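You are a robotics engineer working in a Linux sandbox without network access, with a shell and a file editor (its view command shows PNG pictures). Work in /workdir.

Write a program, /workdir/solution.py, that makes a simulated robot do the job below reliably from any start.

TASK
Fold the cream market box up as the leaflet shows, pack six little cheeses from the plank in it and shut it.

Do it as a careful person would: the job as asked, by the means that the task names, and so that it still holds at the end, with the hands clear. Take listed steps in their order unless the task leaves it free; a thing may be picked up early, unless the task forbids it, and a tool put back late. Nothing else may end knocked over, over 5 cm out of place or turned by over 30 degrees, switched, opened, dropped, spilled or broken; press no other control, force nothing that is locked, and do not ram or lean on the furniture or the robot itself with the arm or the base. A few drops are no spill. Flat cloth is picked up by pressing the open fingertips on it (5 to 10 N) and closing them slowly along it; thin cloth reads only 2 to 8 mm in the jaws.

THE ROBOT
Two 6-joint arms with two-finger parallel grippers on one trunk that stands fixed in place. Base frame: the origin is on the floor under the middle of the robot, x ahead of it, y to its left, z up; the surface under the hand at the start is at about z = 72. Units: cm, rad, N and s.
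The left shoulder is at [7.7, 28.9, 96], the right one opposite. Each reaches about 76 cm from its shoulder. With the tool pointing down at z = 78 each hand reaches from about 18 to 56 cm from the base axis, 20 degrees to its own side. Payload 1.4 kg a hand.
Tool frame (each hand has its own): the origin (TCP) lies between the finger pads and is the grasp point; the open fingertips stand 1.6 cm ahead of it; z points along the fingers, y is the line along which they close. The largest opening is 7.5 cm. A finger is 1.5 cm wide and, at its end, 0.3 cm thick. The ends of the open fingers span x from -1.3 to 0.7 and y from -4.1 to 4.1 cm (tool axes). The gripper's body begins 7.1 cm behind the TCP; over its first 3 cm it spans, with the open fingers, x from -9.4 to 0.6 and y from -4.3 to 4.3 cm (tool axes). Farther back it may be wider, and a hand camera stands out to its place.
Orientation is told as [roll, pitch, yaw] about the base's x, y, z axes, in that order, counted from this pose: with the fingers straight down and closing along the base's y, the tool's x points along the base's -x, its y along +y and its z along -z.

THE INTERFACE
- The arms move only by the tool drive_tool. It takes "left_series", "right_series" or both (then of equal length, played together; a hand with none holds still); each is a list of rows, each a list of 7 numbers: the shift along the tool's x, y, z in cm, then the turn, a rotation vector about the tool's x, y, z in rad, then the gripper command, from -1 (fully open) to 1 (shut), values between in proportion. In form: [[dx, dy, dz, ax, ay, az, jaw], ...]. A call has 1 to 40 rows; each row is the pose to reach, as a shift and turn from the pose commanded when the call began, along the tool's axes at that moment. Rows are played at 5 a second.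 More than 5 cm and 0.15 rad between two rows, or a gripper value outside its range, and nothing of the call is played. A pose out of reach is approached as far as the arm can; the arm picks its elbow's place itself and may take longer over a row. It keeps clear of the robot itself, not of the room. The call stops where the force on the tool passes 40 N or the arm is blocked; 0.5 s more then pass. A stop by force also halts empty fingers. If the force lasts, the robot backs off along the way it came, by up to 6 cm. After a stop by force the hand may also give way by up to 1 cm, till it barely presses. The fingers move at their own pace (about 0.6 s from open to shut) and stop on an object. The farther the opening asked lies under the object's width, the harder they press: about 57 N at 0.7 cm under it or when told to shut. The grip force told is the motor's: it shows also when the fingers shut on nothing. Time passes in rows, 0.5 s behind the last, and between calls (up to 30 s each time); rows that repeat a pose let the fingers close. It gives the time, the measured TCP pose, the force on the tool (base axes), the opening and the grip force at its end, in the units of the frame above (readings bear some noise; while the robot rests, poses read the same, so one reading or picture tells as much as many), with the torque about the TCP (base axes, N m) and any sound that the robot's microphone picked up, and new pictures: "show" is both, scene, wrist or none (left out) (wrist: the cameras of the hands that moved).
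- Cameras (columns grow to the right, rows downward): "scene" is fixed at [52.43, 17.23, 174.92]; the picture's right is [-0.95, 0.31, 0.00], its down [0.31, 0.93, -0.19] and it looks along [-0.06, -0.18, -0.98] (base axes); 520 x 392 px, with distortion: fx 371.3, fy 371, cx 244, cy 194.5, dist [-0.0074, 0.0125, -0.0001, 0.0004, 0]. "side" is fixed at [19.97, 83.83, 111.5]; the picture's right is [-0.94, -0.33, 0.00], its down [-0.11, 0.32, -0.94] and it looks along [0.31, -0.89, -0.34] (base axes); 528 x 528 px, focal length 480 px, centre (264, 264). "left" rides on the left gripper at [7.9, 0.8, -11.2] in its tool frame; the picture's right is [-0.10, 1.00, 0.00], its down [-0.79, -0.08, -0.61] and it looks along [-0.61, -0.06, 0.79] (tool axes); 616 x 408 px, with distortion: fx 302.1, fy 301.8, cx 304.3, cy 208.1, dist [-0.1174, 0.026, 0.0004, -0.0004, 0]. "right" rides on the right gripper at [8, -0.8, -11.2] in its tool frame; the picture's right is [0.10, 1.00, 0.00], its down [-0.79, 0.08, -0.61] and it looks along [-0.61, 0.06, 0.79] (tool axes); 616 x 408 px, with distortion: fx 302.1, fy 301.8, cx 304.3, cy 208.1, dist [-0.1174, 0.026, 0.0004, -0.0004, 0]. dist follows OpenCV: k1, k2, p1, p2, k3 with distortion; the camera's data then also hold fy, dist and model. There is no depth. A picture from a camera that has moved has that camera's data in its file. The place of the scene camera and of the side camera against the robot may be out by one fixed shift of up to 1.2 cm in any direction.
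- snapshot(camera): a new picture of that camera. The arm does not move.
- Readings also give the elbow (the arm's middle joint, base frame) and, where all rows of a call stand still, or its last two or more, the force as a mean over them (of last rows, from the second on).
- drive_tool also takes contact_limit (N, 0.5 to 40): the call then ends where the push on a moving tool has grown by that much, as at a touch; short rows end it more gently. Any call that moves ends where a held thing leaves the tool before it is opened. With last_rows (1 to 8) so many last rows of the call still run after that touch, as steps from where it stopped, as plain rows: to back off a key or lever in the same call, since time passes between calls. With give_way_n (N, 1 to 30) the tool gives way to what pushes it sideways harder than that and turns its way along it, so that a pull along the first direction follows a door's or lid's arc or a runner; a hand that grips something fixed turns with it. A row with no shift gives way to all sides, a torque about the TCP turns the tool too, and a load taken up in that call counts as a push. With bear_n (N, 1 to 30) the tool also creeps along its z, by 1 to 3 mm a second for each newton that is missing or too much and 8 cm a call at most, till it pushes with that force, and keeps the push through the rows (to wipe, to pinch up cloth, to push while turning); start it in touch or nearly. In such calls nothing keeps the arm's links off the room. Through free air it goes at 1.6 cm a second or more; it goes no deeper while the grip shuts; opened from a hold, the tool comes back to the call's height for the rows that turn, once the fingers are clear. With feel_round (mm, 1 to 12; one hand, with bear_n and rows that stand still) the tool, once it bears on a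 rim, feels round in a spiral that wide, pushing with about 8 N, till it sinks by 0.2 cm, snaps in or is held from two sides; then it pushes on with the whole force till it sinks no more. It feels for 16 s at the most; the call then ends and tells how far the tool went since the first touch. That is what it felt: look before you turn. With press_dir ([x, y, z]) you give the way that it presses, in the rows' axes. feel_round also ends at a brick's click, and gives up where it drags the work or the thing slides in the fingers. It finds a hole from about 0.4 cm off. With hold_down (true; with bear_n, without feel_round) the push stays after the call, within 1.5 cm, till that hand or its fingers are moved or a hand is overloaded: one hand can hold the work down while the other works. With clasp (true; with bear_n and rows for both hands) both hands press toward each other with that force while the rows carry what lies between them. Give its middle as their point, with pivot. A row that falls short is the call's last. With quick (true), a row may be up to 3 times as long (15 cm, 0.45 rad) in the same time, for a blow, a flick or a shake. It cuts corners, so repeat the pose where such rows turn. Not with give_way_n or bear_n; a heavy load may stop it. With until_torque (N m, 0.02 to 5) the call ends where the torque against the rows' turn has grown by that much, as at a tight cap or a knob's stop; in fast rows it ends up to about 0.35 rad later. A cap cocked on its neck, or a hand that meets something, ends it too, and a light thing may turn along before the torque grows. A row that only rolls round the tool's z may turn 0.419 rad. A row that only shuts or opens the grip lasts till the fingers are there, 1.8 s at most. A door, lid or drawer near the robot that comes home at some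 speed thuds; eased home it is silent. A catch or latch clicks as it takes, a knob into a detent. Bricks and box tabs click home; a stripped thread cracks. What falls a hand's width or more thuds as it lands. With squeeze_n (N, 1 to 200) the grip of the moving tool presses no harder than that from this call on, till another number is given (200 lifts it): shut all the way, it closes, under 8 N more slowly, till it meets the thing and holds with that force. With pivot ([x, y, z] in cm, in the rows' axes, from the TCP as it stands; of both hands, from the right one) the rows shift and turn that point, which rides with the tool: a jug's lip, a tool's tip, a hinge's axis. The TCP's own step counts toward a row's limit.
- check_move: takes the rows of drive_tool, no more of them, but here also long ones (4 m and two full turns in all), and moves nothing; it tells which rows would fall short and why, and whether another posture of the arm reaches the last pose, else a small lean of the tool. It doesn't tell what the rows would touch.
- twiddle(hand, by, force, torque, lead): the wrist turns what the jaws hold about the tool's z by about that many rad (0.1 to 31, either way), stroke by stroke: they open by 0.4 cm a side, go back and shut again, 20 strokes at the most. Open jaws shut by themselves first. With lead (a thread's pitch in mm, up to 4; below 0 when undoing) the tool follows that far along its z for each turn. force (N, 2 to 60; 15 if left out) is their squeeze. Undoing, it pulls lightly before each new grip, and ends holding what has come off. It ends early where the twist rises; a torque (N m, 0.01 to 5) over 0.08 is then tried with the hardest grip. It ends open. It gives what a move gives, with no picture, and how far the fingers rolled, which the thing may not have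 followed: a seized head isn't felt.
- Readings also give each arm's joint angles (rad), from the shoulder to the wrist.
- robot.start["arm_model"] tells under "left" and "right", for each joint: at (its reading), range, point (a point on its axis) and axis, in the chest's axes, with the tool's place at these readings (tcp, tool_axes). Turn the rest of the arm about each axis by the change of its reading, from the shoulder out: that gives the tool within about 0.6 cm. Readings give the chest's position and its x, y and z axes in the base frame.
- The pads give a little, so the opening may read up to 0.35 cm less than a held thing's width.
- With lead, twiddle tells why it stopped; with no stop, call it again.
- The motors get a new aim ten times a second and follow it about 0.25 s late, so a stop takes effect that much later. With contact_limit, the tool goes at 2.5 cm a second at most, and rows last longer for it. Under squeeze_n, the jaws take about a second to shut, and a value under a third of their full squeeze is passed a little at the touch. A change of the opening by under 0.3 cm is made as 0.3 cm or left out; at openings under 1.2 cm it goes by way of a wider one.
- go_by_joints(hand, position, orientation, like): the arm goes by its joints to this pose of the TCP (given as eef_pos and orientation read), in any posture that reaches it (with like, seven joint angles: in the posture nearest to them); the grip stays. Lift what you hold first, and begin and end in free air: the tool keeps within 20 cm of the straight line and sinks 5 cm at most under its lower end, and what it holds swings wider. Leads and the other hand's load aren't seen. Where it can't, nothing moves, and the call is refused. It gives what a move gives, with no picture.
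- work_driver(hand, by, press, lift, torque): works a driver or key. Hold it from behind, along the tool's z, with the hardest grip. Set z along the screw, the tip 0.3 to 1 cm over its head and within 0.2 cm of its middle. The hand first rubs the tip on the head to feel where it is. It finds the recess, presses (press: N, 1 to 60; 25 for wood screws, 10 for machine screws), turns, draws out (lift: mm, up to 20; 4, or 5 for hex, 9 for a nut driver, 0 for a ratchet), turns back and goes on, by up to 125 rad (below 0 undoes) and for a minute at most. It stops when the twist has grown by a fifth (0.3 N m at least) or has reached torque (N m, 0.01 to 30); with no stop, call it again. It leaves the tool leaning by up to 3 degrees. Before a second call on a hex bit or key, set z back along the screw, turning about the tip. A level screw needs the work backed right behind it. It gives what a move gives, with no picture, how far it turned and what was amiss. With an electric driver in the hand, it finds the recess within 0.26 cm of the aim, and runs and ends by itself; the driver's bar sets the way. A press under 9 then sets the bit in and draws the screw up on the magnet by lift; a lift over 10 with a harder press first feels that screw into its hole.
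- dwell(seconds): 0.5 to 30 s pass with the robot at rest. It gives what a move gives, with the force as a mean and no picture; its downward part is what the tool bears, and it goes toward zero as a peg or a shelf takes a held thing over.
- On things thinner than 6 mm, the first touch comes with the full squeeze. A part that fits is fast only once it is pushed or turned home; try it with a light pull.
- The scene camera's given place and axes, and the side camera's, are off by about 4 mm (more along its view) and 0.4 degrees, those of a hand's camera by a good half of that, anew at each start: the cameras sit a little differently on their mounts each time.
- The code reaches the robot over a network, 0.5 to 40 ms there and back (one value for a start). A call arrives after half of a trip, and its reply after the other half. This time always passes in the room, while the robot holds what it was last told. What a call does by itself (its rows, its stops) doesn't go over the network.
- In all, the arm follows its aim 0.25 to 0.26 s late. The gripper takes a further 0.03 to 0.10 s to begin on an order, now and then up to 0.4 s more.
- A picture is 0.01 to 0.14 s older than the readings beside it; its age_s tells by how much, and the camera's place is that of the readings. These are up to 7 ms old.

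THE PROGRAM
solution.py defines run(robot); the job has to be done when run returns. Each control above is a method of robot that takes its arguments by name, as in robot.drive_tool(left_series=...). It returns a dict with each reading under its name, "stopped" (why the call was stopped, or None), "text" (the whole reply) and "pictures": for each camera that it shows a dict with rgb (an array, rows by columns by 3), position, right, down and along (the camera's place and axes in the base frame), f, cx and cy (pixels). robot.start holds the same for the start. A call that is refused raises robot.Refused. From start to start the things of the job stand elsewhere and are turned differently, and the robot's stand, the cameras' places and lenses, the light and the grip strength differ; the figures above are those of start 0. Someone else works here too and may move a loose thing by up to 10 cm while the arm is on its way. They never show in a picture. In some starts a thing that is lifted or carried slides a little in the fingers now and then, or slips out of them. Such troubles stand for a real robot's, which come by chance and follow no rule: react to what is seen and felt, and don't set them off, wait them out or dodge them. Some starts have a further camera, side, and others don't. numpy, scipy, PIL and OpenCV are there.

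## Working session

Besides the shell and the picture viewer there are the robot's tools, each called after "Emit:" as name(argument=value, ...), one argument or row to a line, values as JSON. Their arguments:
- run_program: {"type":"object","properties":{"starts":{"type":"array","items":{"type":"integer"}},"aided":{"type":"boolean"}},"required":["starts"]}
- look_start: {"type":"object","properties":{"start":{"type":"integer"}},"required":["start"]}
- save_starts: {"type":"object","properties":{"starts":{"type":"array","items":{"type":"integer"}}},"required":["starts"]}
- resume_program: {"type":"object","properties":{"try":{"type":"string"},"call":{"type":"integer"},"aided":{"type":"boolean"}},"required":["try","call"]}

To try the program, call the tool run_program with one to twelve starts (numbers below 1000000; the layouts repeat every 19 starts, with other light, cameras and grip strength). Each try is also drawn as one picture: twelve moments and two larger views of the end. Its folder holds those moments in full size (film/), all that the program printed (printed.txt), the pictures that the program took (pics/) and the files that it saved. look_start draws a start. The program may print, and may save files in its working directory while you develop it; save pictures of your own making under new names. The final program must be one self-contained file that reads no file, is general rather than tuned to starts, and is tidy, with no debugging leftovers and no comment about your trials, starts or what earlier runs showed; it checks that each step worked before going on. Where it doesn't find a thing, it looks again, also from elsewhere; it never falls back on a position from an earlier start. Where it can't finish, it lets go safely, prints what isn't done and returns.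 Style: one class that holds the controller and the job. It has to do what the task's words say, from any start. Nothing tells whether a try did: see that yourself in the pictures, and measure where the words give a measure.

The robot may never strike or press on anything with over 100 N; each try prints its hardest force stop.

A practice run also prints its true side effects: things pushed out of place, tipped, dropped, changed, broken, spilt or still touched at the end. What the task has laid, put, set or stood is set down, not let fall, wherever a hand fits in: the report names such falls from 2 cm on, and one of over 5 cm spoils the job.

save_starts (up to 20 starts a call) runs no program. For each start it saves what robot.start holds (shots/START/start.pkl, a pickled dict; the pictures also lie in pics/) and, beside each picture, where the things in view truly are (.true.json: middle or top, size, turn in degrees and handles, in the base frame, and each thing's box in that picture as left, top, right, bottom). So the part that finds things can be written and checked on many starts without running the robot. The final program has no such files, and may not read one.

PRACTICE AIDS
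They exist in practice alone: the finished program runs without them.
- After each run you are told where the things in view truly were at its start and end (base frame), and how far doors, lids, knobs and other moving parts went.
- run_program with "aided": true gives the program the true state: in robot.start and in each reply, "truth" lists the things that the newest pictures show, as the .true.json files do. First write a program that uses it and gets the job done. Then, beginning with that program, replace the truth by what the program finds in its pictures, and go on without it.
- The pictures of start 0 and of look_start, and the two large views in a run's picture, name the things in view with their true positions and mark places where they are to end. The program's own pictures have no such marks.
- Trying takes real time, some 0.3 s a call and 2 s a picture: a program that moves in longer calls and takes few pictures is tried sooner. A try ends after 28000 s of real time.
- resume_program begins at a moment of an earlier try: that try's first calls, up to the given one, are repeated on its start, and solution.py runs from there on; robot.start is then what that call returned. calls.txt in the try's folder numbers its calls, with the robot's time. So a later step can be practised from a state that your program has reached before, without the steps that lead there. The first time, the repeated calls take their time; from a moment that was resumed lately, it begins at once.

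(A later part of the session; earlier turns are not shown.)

```bash
cd /workdir && ls && cat fin.sh mk.sh && wc -l p_*.py && cat p_head.py p_motion.py
```

```text
cam.py
clear.py
crop.py
dev.py
dry.py
ed.py
fin.sh
kin.py
lg
lib.py
mk.sh
old
p_head.py
p_job.py
p_motion.py
p_vision.py
pics
rec.py
replay.py
runs
shots
solution.py
start0
tile.py
tmp
vis.py
#!/bin/bash
cd /workdir
(cat p_head.py; echo; cat p_motion.py; echo; grep -v "self.debug" p_vision.py; echo; cat p_job.py; printf '\ndef run(robot):\n    BoxPacker(robot).run()\n') > solution.py
#!/bin/bash
# usage: ./mk.sh 'Dev args' <<< body using c
cd /workdir
(cat p_head.py p_motion.py; cat p_vision.py 2>/dev/null; cat p_job.py dev.py; echo "def body(c):"; sed 's/^/    /'; cat <<E
def run(robot):
    c=Dev(robot,$1)
    try: body(c)
    except Halt: log('HALT')
    finally: c.finish()
E
) > solution.py
  344 p_head.py
  587 p_job.py
  208 p_motion.py
  276 p_vision.py
 1415 total
"""Folds the market box from its flat blank, packs six cheeses and shuts it.

Lengths are in cm and angles in degrees, joint angles in rad. The box frame has
its origin on the table under the middle of the floor, u toward the lid, v to
the left and z up. Panels are described where they lie in the flat blank.
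"""
from collections import namedtuple
from contextlib import suppress
from copy import deepcopy
from functools import partial
from itertools import product
from types import SimpleNamespace

import cv2
import numpy as np
from scipy.spatial.transform import Rotation

HANDS = ("left", "right")
SIGN = {"left": 1, "right": -1}
OTHER = {"left": "right", "right": "left"}
TABLE = 72.0
CARD = 0.3
OPEN = 7.5
TIP = (0.0, 0.0, 1.6)
DOWN = np.diag([-1.0, 1.0, -1.0])
JOINTS = [0, 1, 3, 4, 5, 6]
STIFFNESS = np.array([80.0, 80.0, 80.0, 12.0, 12.0, 10.0])
FLEX = np.radians([0.0, 0.0, 0.0, 1.1, 1.0, 1.0])

# A place for a hand: its point `tip` (tool axes) at `point`, pushing with `force`.
Way = namedtuple("Way", "point turn width tip force", defaults=(None, TIP, (0, 0, 0)))
Panel = namedtuple("Panel", "parent pivot axis outline")
# Fingers flat on both faces of a panel, as in the flat blank: their tips at `spot`, so deep above the card,
# pointing toward `heading`, with the camera to the left (`side` 1) or right (-1) of that.
Grip = namedtuple("Grip", "panel spot heading side depth", defaults=(0.0,))


def mirrored(outline):
    return [(u, -v) for u, v in outline]


def whole(half):
    return half + mirrored(half)[::-1]


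SIDE = [(-6.8, 9.65), (6.8, 9.65), (6.8, 14.52), (-6.8, 14.52)]
FRONT_EAR = [(-6.8, 9.95), (-12.75, 9.95), (-12.75, 13.25), (-10.8, 14.3), (-6.8, 14.3)]
BACK_EAR = [(6.8, 9.95), (12.6, 9.95), (12.6, 13.25), (10.7, 14.3), (6.8, 14.3)]
WING = [(12.7, 9.2), (24.65, 9.2), (23.25, 13.25), (17.2, 13.25), (14.9, 11.98), (13.37, 10.58)]
INNER = [(-17.45, 3.7), (-17.75, 3.8), (-17.75, 6.8), (-17.45, 6.9), (-17.45, 9.1), (-12.75, 9.35)]
PANELS = {
    "floor": Panel(None, None, None, whole([(-7.15, 9.65), (7.15, 9.65)])),
    "left side": Panel("floor", (0, 9.65), (1, 0, 0), SIDE),
    "right side": Panel("floor", (0, -9.65), (-1, 0, 0), mirrored(SIDE)),
    "left front ear": Panel("left side", (-6.8, 0), (0, 1, 0), FRONT_EAR),
    "right front ear": Panel("right side", (-6.8, 0), (0, 1, 0), mirrored(FRONT_EAR)),
    "left back ear": Panel("left side", (6.8, 0), (0, -1, 0), BACK_EAR),
    "right back ear": Panel("right side", (6.8, 0), (0, -1, 0), mirrored(BACK_EAR)),
    "front wall": Panel("floor", (-7.15, 0), (0, 1, 0), whole([(-12.05, 9.65), (-7.15, 9.65)])),
    "wall top": Panel("front wall", (-12.05, 0), (0, 1, 0), whole([(-12.75, 9.35), (-12.05, 9.35)])),
    "inner wall": Panel("wall top", (-12.75, 0), (0, 1, 0), whole(INNER)),
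    "back wall": Panel("floor", (7.15, 0), (0, -1, 0), whole([(7.15, 9.65), (12.1, 9.65)])),
    "lid": Panel("back wall", (12.1, 0), (0, -1, 0), whole([(12.1, 9.2), (25.35, 9.2)])),
    "left lid wing": Panel("lid", (0, 9.2), (1, 0, 0), WING),
    "right lid wing": Panel("lid", (0, -9.2), (-1, 0, 0), mirrored(WING)),
    "lid flap": Panel("lid", (25.35, 0), (0, -1, 0), whole([(25.35, 8.65), (29.5, 7.45)])),
}

FOLDS = list(PANELS)[1:]

# The front wall with its tabs locked; the shapes that it takes if let go before that, and those of an open lid.
LOCKED = {"front wall": 89.5, "wall top": 86, "inner wall": 93.5,
          "left side": 89, "right side": 89, "left front ear": 89.5, "right front ear": 89.5}
LOOSE_WALLS = [dict(zip(LOCKED, angles)) for angles in ((51, 53, 63, 84, 84, 83, 83), (89, 72, 104, 89, 89, 89, 89))]
LOOSE_LIDS = [{"back wall": 50, "lid": 50}, {"back wall": 45, "lid": 10}]

# The unknowns: the box's place and turn, its folds, the arms' joint offsets and the cameras' mounts.
CAMERAS = (*HANDS, "scene")
OFFSETS = {"left": slice(17, 23), "right": slice(23, 29)}
MOUNTS = {"left": slice(29, 35), "right": slice(35, 41), "scene": slice(41, 47)}
FIRST_DOUBT = np.r_[20, 20, 1, [0.01] * 14, [0.008, 0.02, 0.03, 0.04, 0.04, 0.04] * 2,
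                    [0.2, 0.2, 0.3, 0.005, 0.005, 0.005] * 2, 0.7, 0.7, 0.9, 0.007, 0.007, 0.007]
DRIFT = np.r_[0.3, 0.3, 0.017, [0.026] * 14, [0.0005] * 12, np.zeros(18)]
BELIEF = ("origin", "yaw", "angles", "offsets", "mounts", "spread", "support")
UNKNOWNS = len(FIRST_DOUBT)
SAMPLE_WORTH = 0.25
JITTER = {True: np.repeat([0.08, 0.003], 3), False: np.repeat([0.03, 0.0003], 3)}

# Rough shapes of the hand in tool axes, to tell what it hides.
CUBE = np.array(list(product((-1.0, 1.0), repeat=3)))
BALL = np.array([point / np.linalg.norm(point) for point in np.array(list(product((-1, 0, 1), repeat=3))) if point.any()])
FINGER = [(x, y, z) for z, low, thick in ((1.7, -1.3, 0.4), (-5.0, -6.8, 2.9), (-7.0, -8.0, 2.9))
          for x in (low, 0.8) for y in (-0.1, thick)]
PALM = ((-4.3, 0, -8.4), (5.2, 5.0, 1.6))
STALK = (((8.5, 0, -11.7), (1.6, 2.0, 1.6)), ((0, 0, -14), (1, 1, 1)))

# The cheeses: how they may stand (height of the foot, tilt, its azimuth), and their places in the box.
RING = np.array([(np.cos(angle), np.sin(angle), 0) for angle in np.radians(np.arange(0, 360, 7.5))])
PLANK = TABLE + 1.0
STANCES = [(PLANK, 0, 0), (TABLE, 0, 0)] + [(TABLE + 0.7, 20, azimuth) for azimuth in range(0, 360, 45)]
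SLOTS = [np.array([u, v, CARD]) for u in (3.3, -2.5) for v in (5.7, 0, -5.7)]
PACKING, ASIDE = (34.5, 9, 5), (33, 13.5, 0)
CHEESE_TIP, CARRY = (-0.3, 0, 1.6), 7.5

# Poses from which the hands' cameras see the flat blank: fingertips, then azimuth, tilt and roll.
VIEWS = {"left": [((32, 18, 95), 0, 0, 0), ((32, 0, 90), -20, 25, 50), ((54, 10, 91), -90, 35, 70),
                  ((52, 15, 85), 60, 25, -100), ((37, 29, 92), 0, 40, -100)],
         "right": [((36, -5, 93), 0, 3, 55), ((33, -5, 88), 10, 25, 90), ((46, 7, 85), -10, 30, 80),
                   ((44, 21, 86), 70, 35, -40), ((32, 5, 91), 90, 42, -20)]}

LOOKOUTS = {"left": ((34, 37, 91), 0, 10, -60), "right": ((32, -14, 91), 0, 10, 65)}
CHEESE_VIEWS = [((36, -10, 90), 60, 25, 70), ((42, -24, 90), 20, 25, 20), ((30, -26, 92), 0, 10, -20)]


def spin(vector):
    """Matrix of a rotation vector in rad."""
    angle = np.sqrt(np.dot(vector, vector))
    if angle < 1e-12:
        return np.eye(3)
    x, y, z = np.asarray(vector) / angle
    cross = np.array([[0, -z, y], [z, 0, -x], [-y, x, 0]])
    return np.eye(3) + np.sin(angle) * cross + (1 - np.cos(angle)) * cross @ cross


def unspin(matrix):
    return Rotation.from_matrix(matrix).as_rotvec()


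def rx(angle):
    return spin([np.radians(angle), 0, 0])


def ry(angle):
    return spin([0, np.radians(angle), 0])


def rz(angle):
    return spin([0, 0, np.radians(angle)])


def lean(azimuth, tilt, roll=0.0):
    """Tool turn: rolled about the vertical, then tilted to point toward the azimuth."""
    return rz(azimuth) @ ry(-tilt) @ rz(roll - azimuth) @ DOWN


def sweep(start, end, step=10.0):
    """Values after start up to end, at most a step apart."""
    count = max(1, int(np.ceil(abs(end - start) / step)))
    return np.linspace(start, end, count + 1)[1:]


def grid(reach, step, heights=(0.0,)):
    """Shifts over a square, at each of the heights."""
    steps = np.arange(-reach, reach + step / 2, step)
    return np.stack(np.meshgrid(steps, steps, heights), -1).reshape(-1, 3)


def side_grip(hand, tilt, u=0.0):
    sign, height = SIGN[hand], 1.4 if tilt < 0 else 1.9
    return Grip(hand + " side", (u, sign * (9.65 + height)), sign * (tilt - 90), -sign)


def front_grip(height):
    return Grip("front wall", (-7.0 - height, -5.0), 32, -1, 0.35)


def shifted(way, shift):
    return way._replace(point=np.add(way.point, shift))


def raised(way, height, width=None):
    return shifted(way, (0, 0, height))._replace(width=way.width if width is None else width)


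def tipped(way, pivot, turn):
    """A way that rides with the box as this is turned about a point."""
    return way._replace(point=pivot + turn @ np.subtract(way.point, pivot), turn=turn @ way.turn)


def panel_frames(angles):
    """Turn and shift that take each panel from the flat blank to the box frame."""
    frames = {}
    for name, panel in PANELS.items():
        if panel.parent is None:
            frames[name] = (np.eye(3), np.array([0, 0, CARD / 2]))
            continue
        turn, shift = frames[panel.parent]
        fold = spin(np.radians(angles[name]) * np.array(panel.axis, float))
        pivot = np.array([*panel.pivot, 0.0])
        frames[name] = (turn @ fold, shift + turn @ (pivot - fold @ pivot))
    return frames


def on_lid(slope, wall, reach, v):
    """A point on the outside of the lid, so far from its hinge."""
    hinge = np.array([7.15, v, CARD / 2]) + ry(-wall) @ (4.95, 0, 0)
    return hinge + ry(-slope) @ (reach, 0, -CARD / 2)


def lid_push(slope, wall, reach, tilt=45, down=0.0, drag=0.0, v=0.0):
    """The left hand's fingertips on the outside of the lid."""
    return Way(on_lid(slope, wall, reach, v), rx(-tilt) @ DOWN, 0, (0.4, 0, 1.6), (-drag, 0, -down))


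def backstop(u, z, pitch=30, v=0.0, force=0.0):
    """The right hand's fingertips before the box."""
    return Way((u, v, z), rx(35) @ ry(-pitch) @ rz(90) @ DOWN, 0, (0, -0.3, 1.6), (force, 0, 0))


def panel_map():
    """The flat blank as a picture of panel numbers, 20 cells to the cm."""
    cells = np.full((640, 1000), -1, np.int16)
    for index, panel in reversed(list(enumerate(PANELS.values()))):
        cv2.fillPoly(cells, [np.round((np.array(panel.outline) + (19, 16)) * 20).astype(np.int32)], index)
    return cells


def at_pixels(image, pixels):
    cells = np.clip(np.round(pixels), 0, np.array(image.shape[1::-1]) - 1).astype(int)
    return image[cells[..., 1], cells[..., 0]]


def panel_at(spots, cells=panel_map()):
    return at_pixels(cells, (spots + (19, 16)) * 20)


def rim_points():
    """Points along the panels' rims: place, outward direction, whether the rim is cut, and the panel."""
    rows = []
    for index, panel in enumerate(PANELS.values()):
        corners = np.array(panel.outline, float)
        for start, end in zip(corners, np.roll(corners, -1, 0)):
            length = np.linalg.norm(end - start)
            outward = (end - start)[::-1] * (1, -1) / length
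            outward *= -1 if panel_at((start + end) / 2 + 0.15 * outward) == index else 1
            count = int(length / 0.5) if length > 0.65 else 0
            for spot in start + np.outer((np.arange(count) + 0.5) / max(count, 1), end - start):
                if panel_at(spot + 0.12 * outward) >= 0 or panel_at(spot + 0.45 * outward) < 0:
                    rows.append((*spot, 0, *outward, 0, panel_at(spot + 0.12 * outward) < 0, index))
    rows = np.array(rows)
    return SimpleNamespace(point=rows[:, :3], outward=rows[:, 3:6], free=rows[:, 6] > 0, panel=rows[:, 7].astype(int))


def carries(name, other):
    """Whether a panel's fold moves the other panel."""
    return other is not None and (name == other or carries(name, PANELS[other].parent))


RIMS = rim_points()
CARRIES = np.array([[carries(name, other) for other in PANELS] for name in PANELS])


def camera_pose(picture):
    left, _, right = np.linalg.svd(np.array([picture["right"], picture["down"], picture["along"]]).T)
    return np.array(picture["position"], float), left @ right


def project(view, points):
    """Pixels of points, and whether they lie before the camera."""
    local = (points - view.place) @ view.turn
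    flat = local[..., :2] / np.maximum(local[..., 2:], 0.5)
    square = np.minimum((flat ** 2).sum(-1, keepdims=True), 2.5)
    first, second, *skew = view.bend[:4]
    skew = np.array(skew[::-1])
    bent = flat * (1 + first * square + second * square ** 2 + 2 * (flat @ skew)[..., None]) + skew * square
    return bent * view.focal + view.centre, local[..., 2] > 1.0


def find_edges(view, pixels, normals, bright, reach, count=5):
    """The sharpest steps in the picture along lines through pixels: their distances and strengths."""
    steps = np.arange(-np.ceil(reach.max(initial=0)) - 4, np.ceil(reach.max(initial=0)) + 4.1, 0.5)
    if not len(pixels):
        return {"places": np.zeros((0, count)), "strengths": np.zeros((0, count))}
    lines = (pixels[:, None] + normals[:, None] * steps[:, None]).astype(np.float32)
    sideways = (normals[:, None, ::-1] * (1, -1)).astype(np.float32)
    colours = sum(cv2.remap(view.image, lines + shift * sideways, None, cv2.INTER_LINEAR, borderMode=cv2.BORDER_REPLICATE)
                  for shift in (-1.5, 0, 1.5)) / 3
    fall = (colours[:, :-4] - colours[:, 4:]) / (cv2.blur(colours, (17, 1))[:, 2:-2] + 20)
    paler = fall[..., 2] - fall[..., 0]
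    sharp = np.where(bright[:, None], np.maximum(fall[..., 2], 0), np.hypot(fall[..., 1], 1.5 * paler))
    before, peak, after = sharp[:, :-2], sharp[:, 1:-1], sharp[:, 2:]
    places = steps[3:-3] + 0.25 * (before - after) / np.minimum(before + after - 2 * peak, -1e-6)
    valid = (peak > before) & (peak >= after) & (np.abs(steps[3:-3]) <= reach[:, None])
    strengths = np.where(valid & (at_pixels(view.hidden, lines[:, 3:-3]) == 0), np.tanh(np.maximum(peak - 0.04, 0) / 0.12), 0)
    best = np.argsort(-strengths * (1 - 0.5 * np.abs(steps[3:-3]) / reach[:, None]), axis=1)[:, :count]
    return {"places": np.take_along_axis(places, best, 1), "strengths": np.take_along_axis(strengths, best, 1)}


def settle(marks, firmness, moved, change, blur):
    """Draws the model onto the edges found, ever more narrowly.

    Gives the score, the change of the unknowns, their spread and which points lie on an edge.
    """
    for share in blur * np.array([1, 0.7, 0.5, 0.35, 0.25, 0.17, 0.1, 0.06, 0.03, 0, 0, 0]):
        width = 0.9 ** 2 + (share * marks.doubt) ** 2
        gaps = marks.places - (marks.motion @ change)[:, None]
        belief = marks.strengths * np.exp(-0.5 * gaps ** 2 / width[:, None])
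        weights = SAMPLE_WORTH * belief / ((belief.sum(1) + 0.25) * width)[:, None]
        stiffness = firmness + marks.motion.T * weights.sum(1) @ marks.motion
        change = np.linalg.solve(stiffness, marks.motion.T @ (weights * marks.places).sum(1) - firmness @ moved)
    score = SAMPLE_WORTH * np.log1p(belief.sum(1) / 0.25).sum() - 0.5 * (moved + change) @ firmness @ (moved + change)
    return score, change, np.linalg.inv(stiffness), belief.max(1, initial=0) > 0.12


def slope_field(view, blur, red):
    """Toward where the picture gets brighter and, by the share `red`, less red; nothing behind the arms."""
    pale = cv2.GaussianBlur(np.log(view.image[..., 2] + 20) - red * np.log(view.image[..., 0] + 20), (0, 0), blur)
    field = np.stack(np.gradient(pale)[::-1], -1) * blur
    return field / (np.linalg.norm(field, axis=2, keepdims=True) + 0.06) * (view.hidden == 0)[..., None]


def match(view, field, points, outward, shifts):
    """How well a pale thing with this outline fits the picture at each shift."""
    inward = project(view, points - 0.05 * outward)[0] - project(view, points)[0]
    inward /= np.linalg.norm(inward, axis=1)[:, None]
    return (at_pixels(field, project(view, points + shifts[:, None])[0]) * inward).sum(2).mean(1)


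def cheese_rim(foot, tilt=0.0, azimuth=0.0):
    """Points round the upper face of a cheese, and their outward directions."""
    turn = rz(azimuth) @ ry(tilt)
    return np.add(foot, (0, 0, 1.2)) + (2.35 * RING + (0, 0, 0.95)) @ turn.T, RING @ turn.T


def dark_apex(image, pixel):
    """The top of the dark wedge that a finger makes near a pixel."""
    left, top = np.round(pixel).astype(int) - 25
    patch = cv2.resize(image[top:top + 56, left:left + 51, 0], None, fx=4, fy=4, interpolation=cv2.INTER_CUBIC)
    limit = np.percentile(patch[-40:], 15) + 30
    for _ in range(2):
        labels = cv2.connectedComponents((patch < limit).astype(np.uint8))[1]
        rows, columns = np.nonzero(labels == 1 + np.bincount(labels[-30:].ravel(), minlength=2)[1:].argmax())
        if len(rows) < 500 or not 20 <= rows.min() < 170:
            return np.array([1e3, 1e3])
        row, column = rows.min(), columns[rows < rows.min() + 8].mean()
        strip = patch[:, max(int(column) - 3, 0):int(column) + 4]
        limit = (np.median(strip[row + 16:row + 28]) + np.median(strip[row - 20:row - 10])) / 2
    return np.array([left + (column + 0.5) / 4 - 0.5, top + row / 4 - 0.5])


class Failed(Exception):
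    """A step could not be done."""


class BoxPacker:
    def __init__(self, robot):
        self.robot = robot
        self.reply = robot.start
        self.arms = {hand: self.arm_model(robot.start, hand) for hand in HANDS}
        self.offsets = {hand: np.zeros(6) for hand in HANDS}
        self.mounts = {camera: np.zeros(6) for camera in CAMERAS}
        self.spread = np.diag(FIRST_DOUBT ** 2)
        self.random = np.random.default_rng(0)
        self.support = np.zeros((2, len(PANELS)))
        self.eyes = {hand: self.eye(hand) for hand in HANDS}
        self.origin = np.array([43.0, 15.0, TABLE])
        self.yaw = 0.0
        self.angles = dict.fromkeys(FOLDS, 0.0)
        self.widths = {hand: OPEN for hand in HANDS}
        self.grips = dict.fromkeys(HANDS)
        self.clicks = 0
        self.locked, self.shapes = (), ()
        self.station = PACKING
        self.adrift = set()
        self.commands, self.goals = {}, {}
        for hand in HANDS:
            self.resync(hand)

    # ------------------------------------------------------------ kinematics

    @staticmethod
    def arm_model(start, hand):
        model = start["arm_model"][hand]
        chest = np.array(start["chest position"], float)
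        axes = np.array(model["axis"], float)[JOINTS]
        left, _, right = np.linalg.svd(np.array(model["tool_axes"]).T)
        return {"at": np.array(model["at"])[JOINTS], "range": np.array(model["range"])[JOINTS],
                "points": np.array(model["point"])[JOINTS] + chest,
                "axes": axes / np.linalg.norm(axes, axis=1)[:, None],
                "tcp": np.array(model["tcp"]) + chest, "turn": left @ right}

    def forward(self, hand, joints):
        """Place and turn of the TCP, and a point and the axis of each joint."""
        arm = self.arms[hand]
        turn, shift, points, axes = np.eye(3), np.zeros(3), [], []
        for point, axis, angle in zip(arm["points"], arm["axes"], joints - arm["at"]):
            points.append(turn @ point + shift)
            axes.append(turn @ axis)
            step = spin(axis * angle)
            shift = shift + turn @ (point - step @ point)
            turn = turn @ step
        return turn @ arm["tcp"] + shift, turn @ arm["turn"], np.array(points), np.array(axes)

    def inverse(self, hand, place, turn, joints):
        """Joint angles for a pose, near the given ones, and how far they fall short."""
        limits = self.arms[hand]["range"] + self.offsets[hand][:, None]
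        for _ in range(40):
            at, now, points, axes = self.forward(hand, joints)
            error = np.r_[place - at, 20 * unspin(turn @ now.T)]
            if np.linalg.norm(error) < 0.05:
                break
            jacobian = np.vstack([np.cross(axes, at - points).T, 20 * axes.T])
            step = np.linalg.solve(jacobian.T @ jacobian + np.eye(6), jacobian.T @ error)
            step *= min(1.0, 0.4 / np.abs(step).max())
            joints = np.clip(joints + step, limits[:, 0], limits[:, 1])
        return joints, np.linalg.norm(error)

    def joint_errors(self, hand, joints):
        """True joint angles less those read: fixed offsets and the sag of the wrist."""
        place, turn, points, axes = self.forward(hand, joints)
        torque = np.cross(place - 12 * turn[:, 2] - points, [0, 0, -0.0785])
        torque[3] += np.cross(points[4] - points[3], [0, 0, -0.039])
        return self.offsets[hand] + FLEX * (torque * axes).sum(1)

    def displaced(self, hand, place, turn, joints, change):
        """A pose as it is after the joints have moved by a small change."""
        before, after = self.forward(hand, joints), self.forward(hand, joints + change)
        return place + after[0] - before[0], after[1] @ before[1].T @ turn

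    def joints(self, hand):
        return np.array(self.reply[hand + "_joint angles"])[JOINTS]

    def reading(self, hand):
        turn = Rotation.from_euler("xyz", self.reply[hand + "_orientation"]).as_matrix() @ DOWN
        return np.array(self.reply[hand + "_eef_pos"], float), turn

    def pose(self, hand):
        """Where the TCP truly is, as far as known."""
        joints = self.joints(hand)
        return self.displaced(hand, *self.reading(hand), joints, self.joint_errors(hand, joints))

    def to_world(self, point):
        return self.origin + rz(self.yaw) @ np.asarray(point, float)

    def to_box(self, point):
        return rz(self.yaw).T @ (np.asarray(point, float) - self.origin)

    def where(self, hand, tip=TIP):
        """A point of the tool in the box frame."""
        place, turn = self.pose(hand)
        return self.to_box(place + turn @ np.array(tip, float))

    # ---------------------------------------------------------------- motion

    def resync(self, hand):
        self.commands[hand] = self.reading(hand)
        self.goals[hand] = (*self.pose(hand), np.zeros(3))

    def fixed(self, point, turn, width=None):
        """A way given in the base frame."""
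        return Way(self.to_box(point), rz(self.yaw).T @ turn, width)

    def plan(self, hand, ways, step, swing):
        """Rows through the ways: the true pose meant, its command and the opening."""
        place, turn, force = self.goals[hand]
        width, joints, rows = self.widths[hand], self.joints(hand), []
        for way in ways:
            tip = np.array(way.tip, float)
            first, last = place + turn @ tip, self.to_world(way.point)
            twist = unspin(turn.T @ rz(self.yaw) @ way.turn)
            push = rz(self.yaw) @ np.array(way.force, float)
            width = width if way.width is None else way.width
            count = int(np.ceil(max(1, np.linalg.norm(last - first) / step, np.linalg.norm(twist) / swing,
                                    np.linalg.norm(push - force) / 2.5)))
            for part in np.arange(1, count + 1) / count:
                now, point = turn @ spin(twist * part), first + (last - first) * part
                goal = (point - now @ tip, now, force + (push - force) * part)
                joints, _ = self.inverse(hand, goal[0], now, joints)
                _, _, points, axes = self.forward(hand, joints)
                change = np.cross(axes, point - points) @ goal[2] / 100 * (1 / STIFFNESS + FLEX)
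                change -= self.joint_errors(hand, joints)
                rows.append((goal, self.displaced(hand, goal[0], now, joints, change), width))
            place, turn, force = goal
        return rows

    def series(self, hand, rows):
        place, turn = self.commands[hand]
        return [[*map(float, turn.T @ (p - place)), *map(float, unspin(turn.T @ t)),
                 float(np.clip(1 - 2 * width / OPEN, -1, 1))] for _, (p, t), width in rows]

    def move(self, left=None, right=None, step=3.0, swing=0.11, **options):
        """Takes the hands through their ways together."""
        plans = {hand: self.plan(hand, ways, step, swing) for hand, ways in zip(HANDS, (left, right)) if ways}
        length = max(map(len, plans.values()))
        for first in range(0, length, 40):
            self.anchor()
            parts = {hand: (rows + rows[-1:] * (length - len(rows)))[first:first + 40]
                     for hand, rows in plans.items()}
            self.call("drive_tool", **{hand + "_series": self.series(hand, rows)
                                       for hand, rows in parts.items()}, **options)
            for hand, rows in parts.items():
                self.goals[hand], self.commands[hand], self.widths[hand] = rows[-1]
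            if self.reply["stopped"] or "out of reach" in self.reply["text"]:
                self.check_arrival(parts)

    def check_arrival(self, hands):
        """After a move that ended early, makes sure that the hands got nearly there."""
        goals = {hand: self.goals[hand] for hand in hands}
        for hand in hands:
            self.resync(hand)
            self.adrift.add(hand)
        for hand, (place, turn, _) in goals.items():
            at, now = self.pose(hand)
            if np.linalg.norm(at - place) > 2.0 or np.linalg.norm(unspin(now.T @ turn)) > 0.15:
                raise Failed(self.reply["stopped"] or f"the {hand} hand can't get there")

    def anchor(self):
        """Rows count from the pose last commanded, which is unknown after a stop. This sets it anew."""
        for hand in sorted(self.adrift):
            place, turn = self.commands[hand]
            with suppress(Failed):
                self.call("go_by_joints", hand=hand, position=place.tolist(), like=list(self.reply[hand + "_joint angles"]),
                          orientation=Rotation.from_matrix(turn @ DOWN).as_euler("xyz").tolist())
                if not self.reply["stopped"]:
                    self.adrift.remove(hand)

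    def act(self, hand, ways, **options):
        self.move(**{hand: ways}, **options)

    def posture(self, hand, way):
        """Joint angles for a way, and how far they fall short of it."""
        turn = rz(self.yaw) @ way.turn
        place = self.to_world(way.point) - turn @ np.array(way.tip, float)
        return self.inverse(hand, place, turn, np.array([0.5, 0.7, 1.3, 1.1, 1.57, 0.0]))

    def swing_to(self, hand, way):
        """Ways that lead to a far one by even joint motion."""
        start, end = self.joints(hand) + self.offsets[hand], self.posture(hand, way)[0]
        poses = [self.forward(hand, start + part * (end - start))
                 for part in sweep(0, 1, 0.08 / max(0.08, np.abs(end - start).max()))[:-1]]
        return [self.fixed(place + turn @ np.array(TIP), turn, way.width) for place, turn, _, _ in poses] + [way]

    def travel(self, **ways):
        self.move(**{hand: self.swing_to(hand, way) for hand, way in ways.items()}, step=4.5, swing=0.14)

    def here(self, hand):
        """The way at which a hand is now."""
        return Way(self.where(hand), rz(-self.yaw) @ self.pose(hand)[1])

    def call(self, control, **arguments):
        try:
            self.reply = getattr(self.robot, control)(**arguments)
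        except self.robot.Refused as refusal:
            raise Failed(f"refused: {refusal}") from None
        self.clicks += self.reply["text"].partition("heard:")[2].partition("\n")[0].count("click")

    def wait(self, seconds):
        self.call("dwell", seconds=seconds)

    def park(self, *hands):
        self.travel(**{hand: self.fixed((36, SIGN[hand] * 42, 94), DOWN, OPEN) for hand in hands})
```

```bash
cd /workdir && cat p_vision.py
```

```text
    # ---------------------------------------------------------------- seeing

    def doubt(self, shift, turn):
        """Allows for the box having moved by about so much."""
        self.spread[:3, :3] += np.diag([shift, shift, np.radians(turn)]) ** 2

    def expect(self, angles, doubt):
        """Sets folds to what they should be now, give or take."""
        for name, angle in angles.items():
            index = 3 + FOLDS.index(name)
            self.angles[name] = angle
            self.spread[index], self.spread[:, index] = 0, 0
            self.spread[index, index] = np.radians(doubt) ** 2

    def correct(self, change):
        self.origin[:2] += change[:2]
        self.yaw += np.degrees(change[2])
        for name, angle in zip(FOLDS, change[3:]):
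            self.angles[name] += np.degrees(angle)
        for hand in HANDS:
            self.offsets[hand] += change[OFFSETS[hand]]
        for camera in CAMERAS:
            self.mounts[camera] += change[MOUNTS[camera]]

    def belief(self):
        return deepcopy({name: getattr(self, name) for name in BELIEF})

    def believe(self, belief):
        vars(self).update(deepcopy(belief))

    def eye(self, hand):
        """Place and turn of a hand's camera in the tool's axes."""
        (place, turn), (tcp, tool) = camera_pose(self.reply["pictures"][hand]), self.reading(hand)
        return tool.T @ (place - tcp), tool.T @ turn

    def view(self, name):
        return self.prepare(name, self.robot.snapshot(camera=name)["pictures"][name])

    def prepare(self, name, picture):
        """A picture with its camera's data and with a mask of where the arms are in it."""
        view = SimpleNamespace(
            name=name, given=camera_pose(picture), bend=picture.get("dist", (0, 0, 0, 0, 0)),
            image=cv2.GaussianBlur(np.asarray(picture["rgb"], np.float32), (0, 0), 0.6),
            focal=np.array([picture["f"], picture.get("fy", picture["f"])]),
            centre=np.array([picture["cx"], picture["cy"]]))
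        self.aim(view)
        view.hidden = np.zeros(view.image.shape[:2], np.uint8)
        for hand in HANDS:
            for points in self.solids(hand, hand == name):
                pixels, seen = project(view, points)
                if seen.sum() > 2:
                    cv2.fillConvexPoly(view.hidden, cv2.convexHull(pixels[seen].astype(np.int32)), 1)
        view.hidden = cv2.dilate(view.hidden, np.ones((7, 7)))
        view.hidden[:3], view.hidden[-3:], view.hidden[:, :3], view.hidden[:, -3:] = 1, 1, 1, 1
        return view

    def aim(self, view, jitter=np.zeros(6)):
        """Sets the true place of a view's camera, and how its shift and turn depend on the unknowns."""
        place, turn = view.given
        view.leverage = np.zeros((6, UNKNOWNS))
        if view.name in HANDS:
            (tcp, tool), (place, turn) = self.pose(view.name), self.eyes[view.name]
            place, turn = tcp + tool @ place, tool @ turn
            _, _, points, axes = self.forward(view.name, self.joints(view.name) + self.offsets[view.name])
            view.leverage[:, OFFSETS[view.name]] = np.vstack([np.cross(axes, place - points).T, axes.T])
        mount = self.mounts[view.name]
        view.leverage[:, MOUNTS[view.name]] = np.kron(np.eye(2), turn)
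        view.place = place + turn @ mount[:3] + jitter[:3]
        view.turn = spin(jitter[3:]) @ turn @ spin(mount[3:])

    def solids(self, hand, fingers_only):
        """Sets of points whose hulls cover an arm."""
        place, turn = self.pose(hand)
        half = self.reply[hand + "_grip_width"] / 2
        parts = [np.array(FINGER) * (1, side, 1) + (0, side * half, 0) for side in (1, -1)] + [CUBE * PALM[1] + PALM[0]]
        if fingers_only:
            return [place + part @ turn.T for part in parts]
        parts += [np.vstack([CUBE * size + centre for centre, size in STALK])]
        points = self.forward(hand, self.joints(hand) + self.offsets[hand])[2]
        chain = [place + turn @ (-4.5, 0, -12), *points[[4, 3, 2, 1]]]
        return ([place + part @ turn.T for part in parts]
                + [np.vstack([a + BALL * radius, b + BALL * radius])
                   for a, b, radius in zip(chain, chain[1:], (5.0, 5.5, 5.0, 5.5))])

    def world_frames(self):
        return [(rz(self.yaw) @ turn, self.to_world(shift)) for turn, shift in panel_frames(self.angles).values()]

    def box_depth(self, eye, points):
        """How far along the rays from an eye to points the box is first met, as a share of the way."""
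        depth = np.full(len(points), np.inf)
        for index, (turn, shift) in enumerate(self.world_frames()):
            start, rays = (eye - shift) @ turn, (points - eye) @ turn
            for face in (-0.45 * CARD, 0.0, 0.45 * CARD):
                share = (face - start[2]) / np.where(np.abs(rays[:, 2]) < 1e-9, 1e-9, rays[:, 2])
                hit = (panel_at(start[:2] + share[:, None] * rays[:, :2]) == index) & (share > 0)
                depth[hit] = np.minimum(depth[hit], share[hit])
        return depth

    def edges(self, view):
        """Points on the box's edges that a view should show, their directions, kinds and panels."""
        turns, shifts = (np.array(part)[RIMS.panel] for part in zip(*self.world_frames()))
        middle, outward = np.einsum("nij,nj->ni", turns, RIMS.point) + shifts, np.einsum("nij,nj->ni", turns, RIMS.outward)
        sight = middle - view.place
        reach = np.linalg.norm(sight, axis=1)
        normal = turns[:, :, 2] * -np.sign((turns[:, :, 2] * sight).sum(1))[:, None]
        facing, band = -(normal * sight).sum(1) / reach, -(outward * sight).sum(1) / reach
        wide = RIMS.free & (CARD * np.abs(band) * view.focal[0] / reach > 3) & (band > 0)
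        near, far = middle + normal * CARD / 2, middle - normal * CARD / 2
        pick = np.r_[np.arange(len(middle)), np.flatnonzero(wide)]
        points = np.vstack([np.where(band[:, None] > 0, far, near), near[wide]])
        inner = np.arange(len(pick)) >= len(middle)
        across = np.cross(np.cross(outward, normal), sight)
        across *= np.sign((across * (outward - normal * np.sign(band)[:, None] * 0.2)).sum(1))[:, None]
        across = (across / np.linalg.norm(across, axis=1)[:, None])[pick]
        pixels, seen = project(view, points)
        seen &= ~at_pixels(view.hidden, pixels).astype(bool) & (np.abs(facing) + np.abs(band) > 0.35)[pick]
        pick, points, across, inner = pick[seen], points[seen], across[seen], inner[seen]
        own, beyond = (self.box_depth(view.place, points + gap * across) for gap in (-0.08, 0.1))
        clear = (own > 1 - 0.6 / reach[pick]) & (inner | (beyond > 1 + 0.7 / reach[pick]))
        bright = np.isinf(beyond) & (normal[pick, 2] > 0.6) | inner & (normal[pick, 2] > 0.8)
        return points[clear], across[clear], bright[clear], RIMS.panel[pick][clear]

    def measure(self, view, spread, column):
        """For each edge point: how it moves in the picture with the unknowns, and sharp edges near it."""
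        points, across, bright, panels = self.edges(view)
        pixels = project(view, points)[0]
        slopes = np.stack([project(view, points + step)[0] - pixels for step in np.eye(3) * 0.01], 2) / 0.01
        along = np.einsum("nij,nj->ni", slopes, np.cross(across, points - view.place))
        normals = along[:, ::-1] * (1, -1) / np.linalg.norm(along, axis=1)[:, None]
        pull = np.einsum("ni,nij->nj", normals, slopes)
        sign = np.sign((pull * across).sum(1))[:, None]
        normals, pull = normals * sign, pull * sign
        motion = np.zeros((len(points), len(spread)))
        motion[:, column:column + 6] = -np.hstack([pull, np.cross(points - view.place, pull)])
        motion[:, :UNKNOWNS] = motion[:, column:column + 6] @ view.leverage
        motion[:, :2], motion[:, 2] = pull[:, :2], np.cross(points - self.origin, pull)[:, 2]
        for index, (turn, shift) in enumerate(self.world_frames()[1:]):
            panel = PANELS[FOLDS[index]]
            arms = points - shift - turn @ (*panel.pivot, 0)
            motion[:, 3 + index] = np.cross(arms, pull) @ turn @ panel.axis * CARRIES[index + 1, panels]
        doubt = np.sqrt((motion @ spread * motion).sum(1))
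        return SimpleNamespace(motion=motion, doubt=doubt, panels=panels, pixels=pixels, normals=normals,
                               **find_edges(view, pixels, normals, bright, np.clip(3 * doubt + 3, 4, 60)))

    def fit(self, views, tries=12):
        """Fits the box, the arms' errors and the cameras to the views. Gives the share of edges found."""
        size = UNKNOWNS + 6 * len(views)
        prior = np.zeros((size, size))
        prior[:UNKNOWNS, :UNKNOWNS] = self.spread
        prior[UNKNOWNS:, UNKNOWNS:] = np.diag(np.concatenate([JITTER[view.name in HANDS] for view in views]) ** 2)
        firmness, total, spread = np.linalg.inv(prior), np.zeros(size), prior
        for view in views:
            self.aim(view)
        for stage in range(3):
            found = [self.measure(view, spread, UNKNOWNS + 6 * index) for index, view in enumerate(views)]
            marks = SimpleNamespace(**{key: np.concatenate([getattr(part, key) for part in found]) for key in vars(found[0])})
            starts = self.random.multivariate_normal(np.zeros(size), spread, 1 + tries // 4 ** stage)
            starts[0] = 0
            _, change, tight, hits = max((settle(marks, firmness, total, start, 0.6 if index else 1.0)
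                                          for index, start in enumerate(starts)), key=lambda result: result[0])
            total, spread = total + change, tight + (0.15, 0.0, 0.0)[stage] * prior
            self.correct(change)
            for index, view in enumerate(views):
                self.aim(view, total[UNKNOWNS + 6 * index:][:6])
        self.spread = tight[:UNKNOWNS, :UNKNOWNS]
        self.support = np.array([np.bincount(marks.panels[kind], minlength=len(PANELS)) for kind in (hits, ~hits)])
        self.debug = (found, change, hits)

    def share(self, panel="floor"):
        """The share of the edges of a panel and of all it carries that the last fit found in the pictures."""
        found, missed = self.support @ CARRIES[list(PANELS).index(panel)]
        return (found + 2) / (found + missed + 4)

    def search(self, view, reach):
        """Finds the box in the overhead view, wherever it lies within reach."""
        self.aim(view)
        origin, shifts, best = self.origin, grid(reach, 0.8), []
        hidden, view.hidden = view.hidden, np.zeros_like(view.hidden)
        points, across, _, _ = self.edges(view)
        view.hidden = hidden
        outline = np.flatnonzero(np.isinf(self.box_depth(view.place, points + 0.5 * across)))
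        field, keep = slope_field(view, 1.8, 0.9), outline[::max(1, len(outline) // 100)]
        for turn in range(-48, 49, 4):
            scores = match(view, field, origin + (points[keep] - origin) @ rz(turn).T, across[keep] @ rz(turn).T, shifts)
            best.append((scores.max(), turn, *shifts[scores.argmax()]))
        _, turn, *shift = max(best)
        self.origin, self.yaw = origin + shift, self.yaw + turn
        self.spread[:3], self.spread[:, :3] = 0, 0
        self.doubt(0.9, 2.5)

    def reconsider(self, views, start, guesses, panel="floor"):
        """Fits anew after each of the guesses, and keeps the outcome if it is clearly better."""
        best, belief = self.support.sum(1) @ (1, -2) + 25, self.belief()
        for guess in guesses:
            self.believe(start)
            guess()
            self.fit(views, 4)
            if self.support.sum(1) @ (1, -2) > best and self.share(panel) > 0.7:
                best, belief = self.support.sum(1) @ (1, -2), self.belief()
        self.believe(belief)

    def look(self, *hands, check=()):
        """Fits the model to new pictures from overhead and from these hands, or else from those near the box."""
        hands = hands or [hand for hand in HANDS if np.linalg.norm(self.where(hand)) < 32]
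        views = [self.view(name) for name in ("scene", *hands)]
        self.update(views, check)
        return views

    def update(self, views, check=()):
        """Fits the model, seeks the box if that fits badly, and tries other shapes and angles for doubtful folds."""
        drift = DRIFT.copy()
        drift[[3 + FOLDS.index(name) for name in self.locked]] = 0
        self.spread += np.diag(drift ** 2)
        start = self.belief()
        self.fit(views)
        if self.share() < 0.8:
            self.reconsider(views, start, [partial(self.search, views[0], 18)])
        start.update(origin=self.origin, yaw=self.yaw)
        self.reconsider(views, start, [partial(self.expect, shape, 4) for shape in self.shapes])
        for name in FOLDS:
            if name not in self.locked and self.share(name) < (0.85 if name in check else 0.4 * (self.share() < 0.8)):
                start.update(origin=self.origin, yaw=self.yaw, angles=self.angles)
                self.reconsider(views, start, [partial(self.refold, name, angle) for angle in range(0, 101, 10)], name)
        for view in views:
            self.aim(view)

    def refold(self, name, angle):
        """Guesses a fold's angle anew, and doubts the folds that it carries."""
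        self.expect({other: self.angles[other] for other in FOLDS if carries(name, other)}, 8)
        self.expect({name: angle}, 4)
        self.doubt(0.7, 2)

    def sight_fingertips(self, views):
        """Corrects a hand camera's mount by where its views show the open fingertips."""
        view, image = views[-1], np.max([view.image for view in views], axis=0)
        place, turn = self.pose(view.name)
        for side in (1, -1):
            self.aim(view)
            point = place + turn @ (0.6, side * (OPEN / 2 + 0.21), 1.6)
            pixel = project(view, point[None])[0][0]
            slopes = (project(view, point + np.eye(3) * 0.01)[0] - pixel).T / 0.01
            motion = np.zeros((2, UNKNOWNS))
            motion[:, MOUNTS[view.name]] = -np.hstack([slopes @ view.turn, np.cross(point - view.place, slopes) @ view.turn])
            miss = dark_apex(image, pixel) - pixel
            weight = np.linalg.inv(motion @ self.spread @ motion.T + np.eye(2) * 0.8 ** 2)
            if np.abs(miss).max() < 15:
                gain = self.spread @ motion.T @ weight
                self.correct(gain @ miss)
                self.spread -= gain @ motion @ self.spread

    def cheeses(self, view):
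        """The feet of the cheeses that a view shows in the box, and of those outside it."""
        def peaks(middle, shifts, least):
            scores, found = match(view, field, *cheese_rim(middle), shifts), []
            while scores.max() > least:
                found.append(middle + shifts[scores.argmax()])
                scores[np.linalg.norm(middle + shifts - found[-1], axis=1) < 4.4] = 0
            return found

        field = slope_field(view, 2.5 if view.name in HANDS else 1.0, 0)
        floor, table, middle = grid(7.2, 0.15), grid(32, 0.3), np.array([44, -6, PLANK])
        return (peaks(self.to_world((0, 0, CARD)), floor[np.abs(floor[:, 0]) < 5.5] @ rz(self.yaw).T, 0.43),
                peaks(middle, table[np.isinf(self.box_depth(view.place, middle + table + (0, 0, 2.4)))], 0.56))

    def sight_cheese(self, foot, stances):
        """The foot of the cheese that the right hand's camera shows near a place, or None, and how it stands."""
        view, shifts, found = self.view("right"), grid(2.4, 0.2), []
        coarse, fine = slope_field(view, 3.0, 0.3), slope_field(view, 1.5, 0.3)
        for height, *tilt in stances:
            spot = np.array([*foot[:2], height])
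            for field, steps in ((coarse, shifts), (fine, grid(0.3, 0.05))):
                scores = match(view, field, *cheese_rim(spot, *tilt), steps)
                spot = spot + steps[scores.argmax()]
            found.append((scores.max(), spot, (height, *tilt)))
        score, spot, stance = max(found, key=lambda result: result[0])
        return spot if score > 0.45 else None, stance
```

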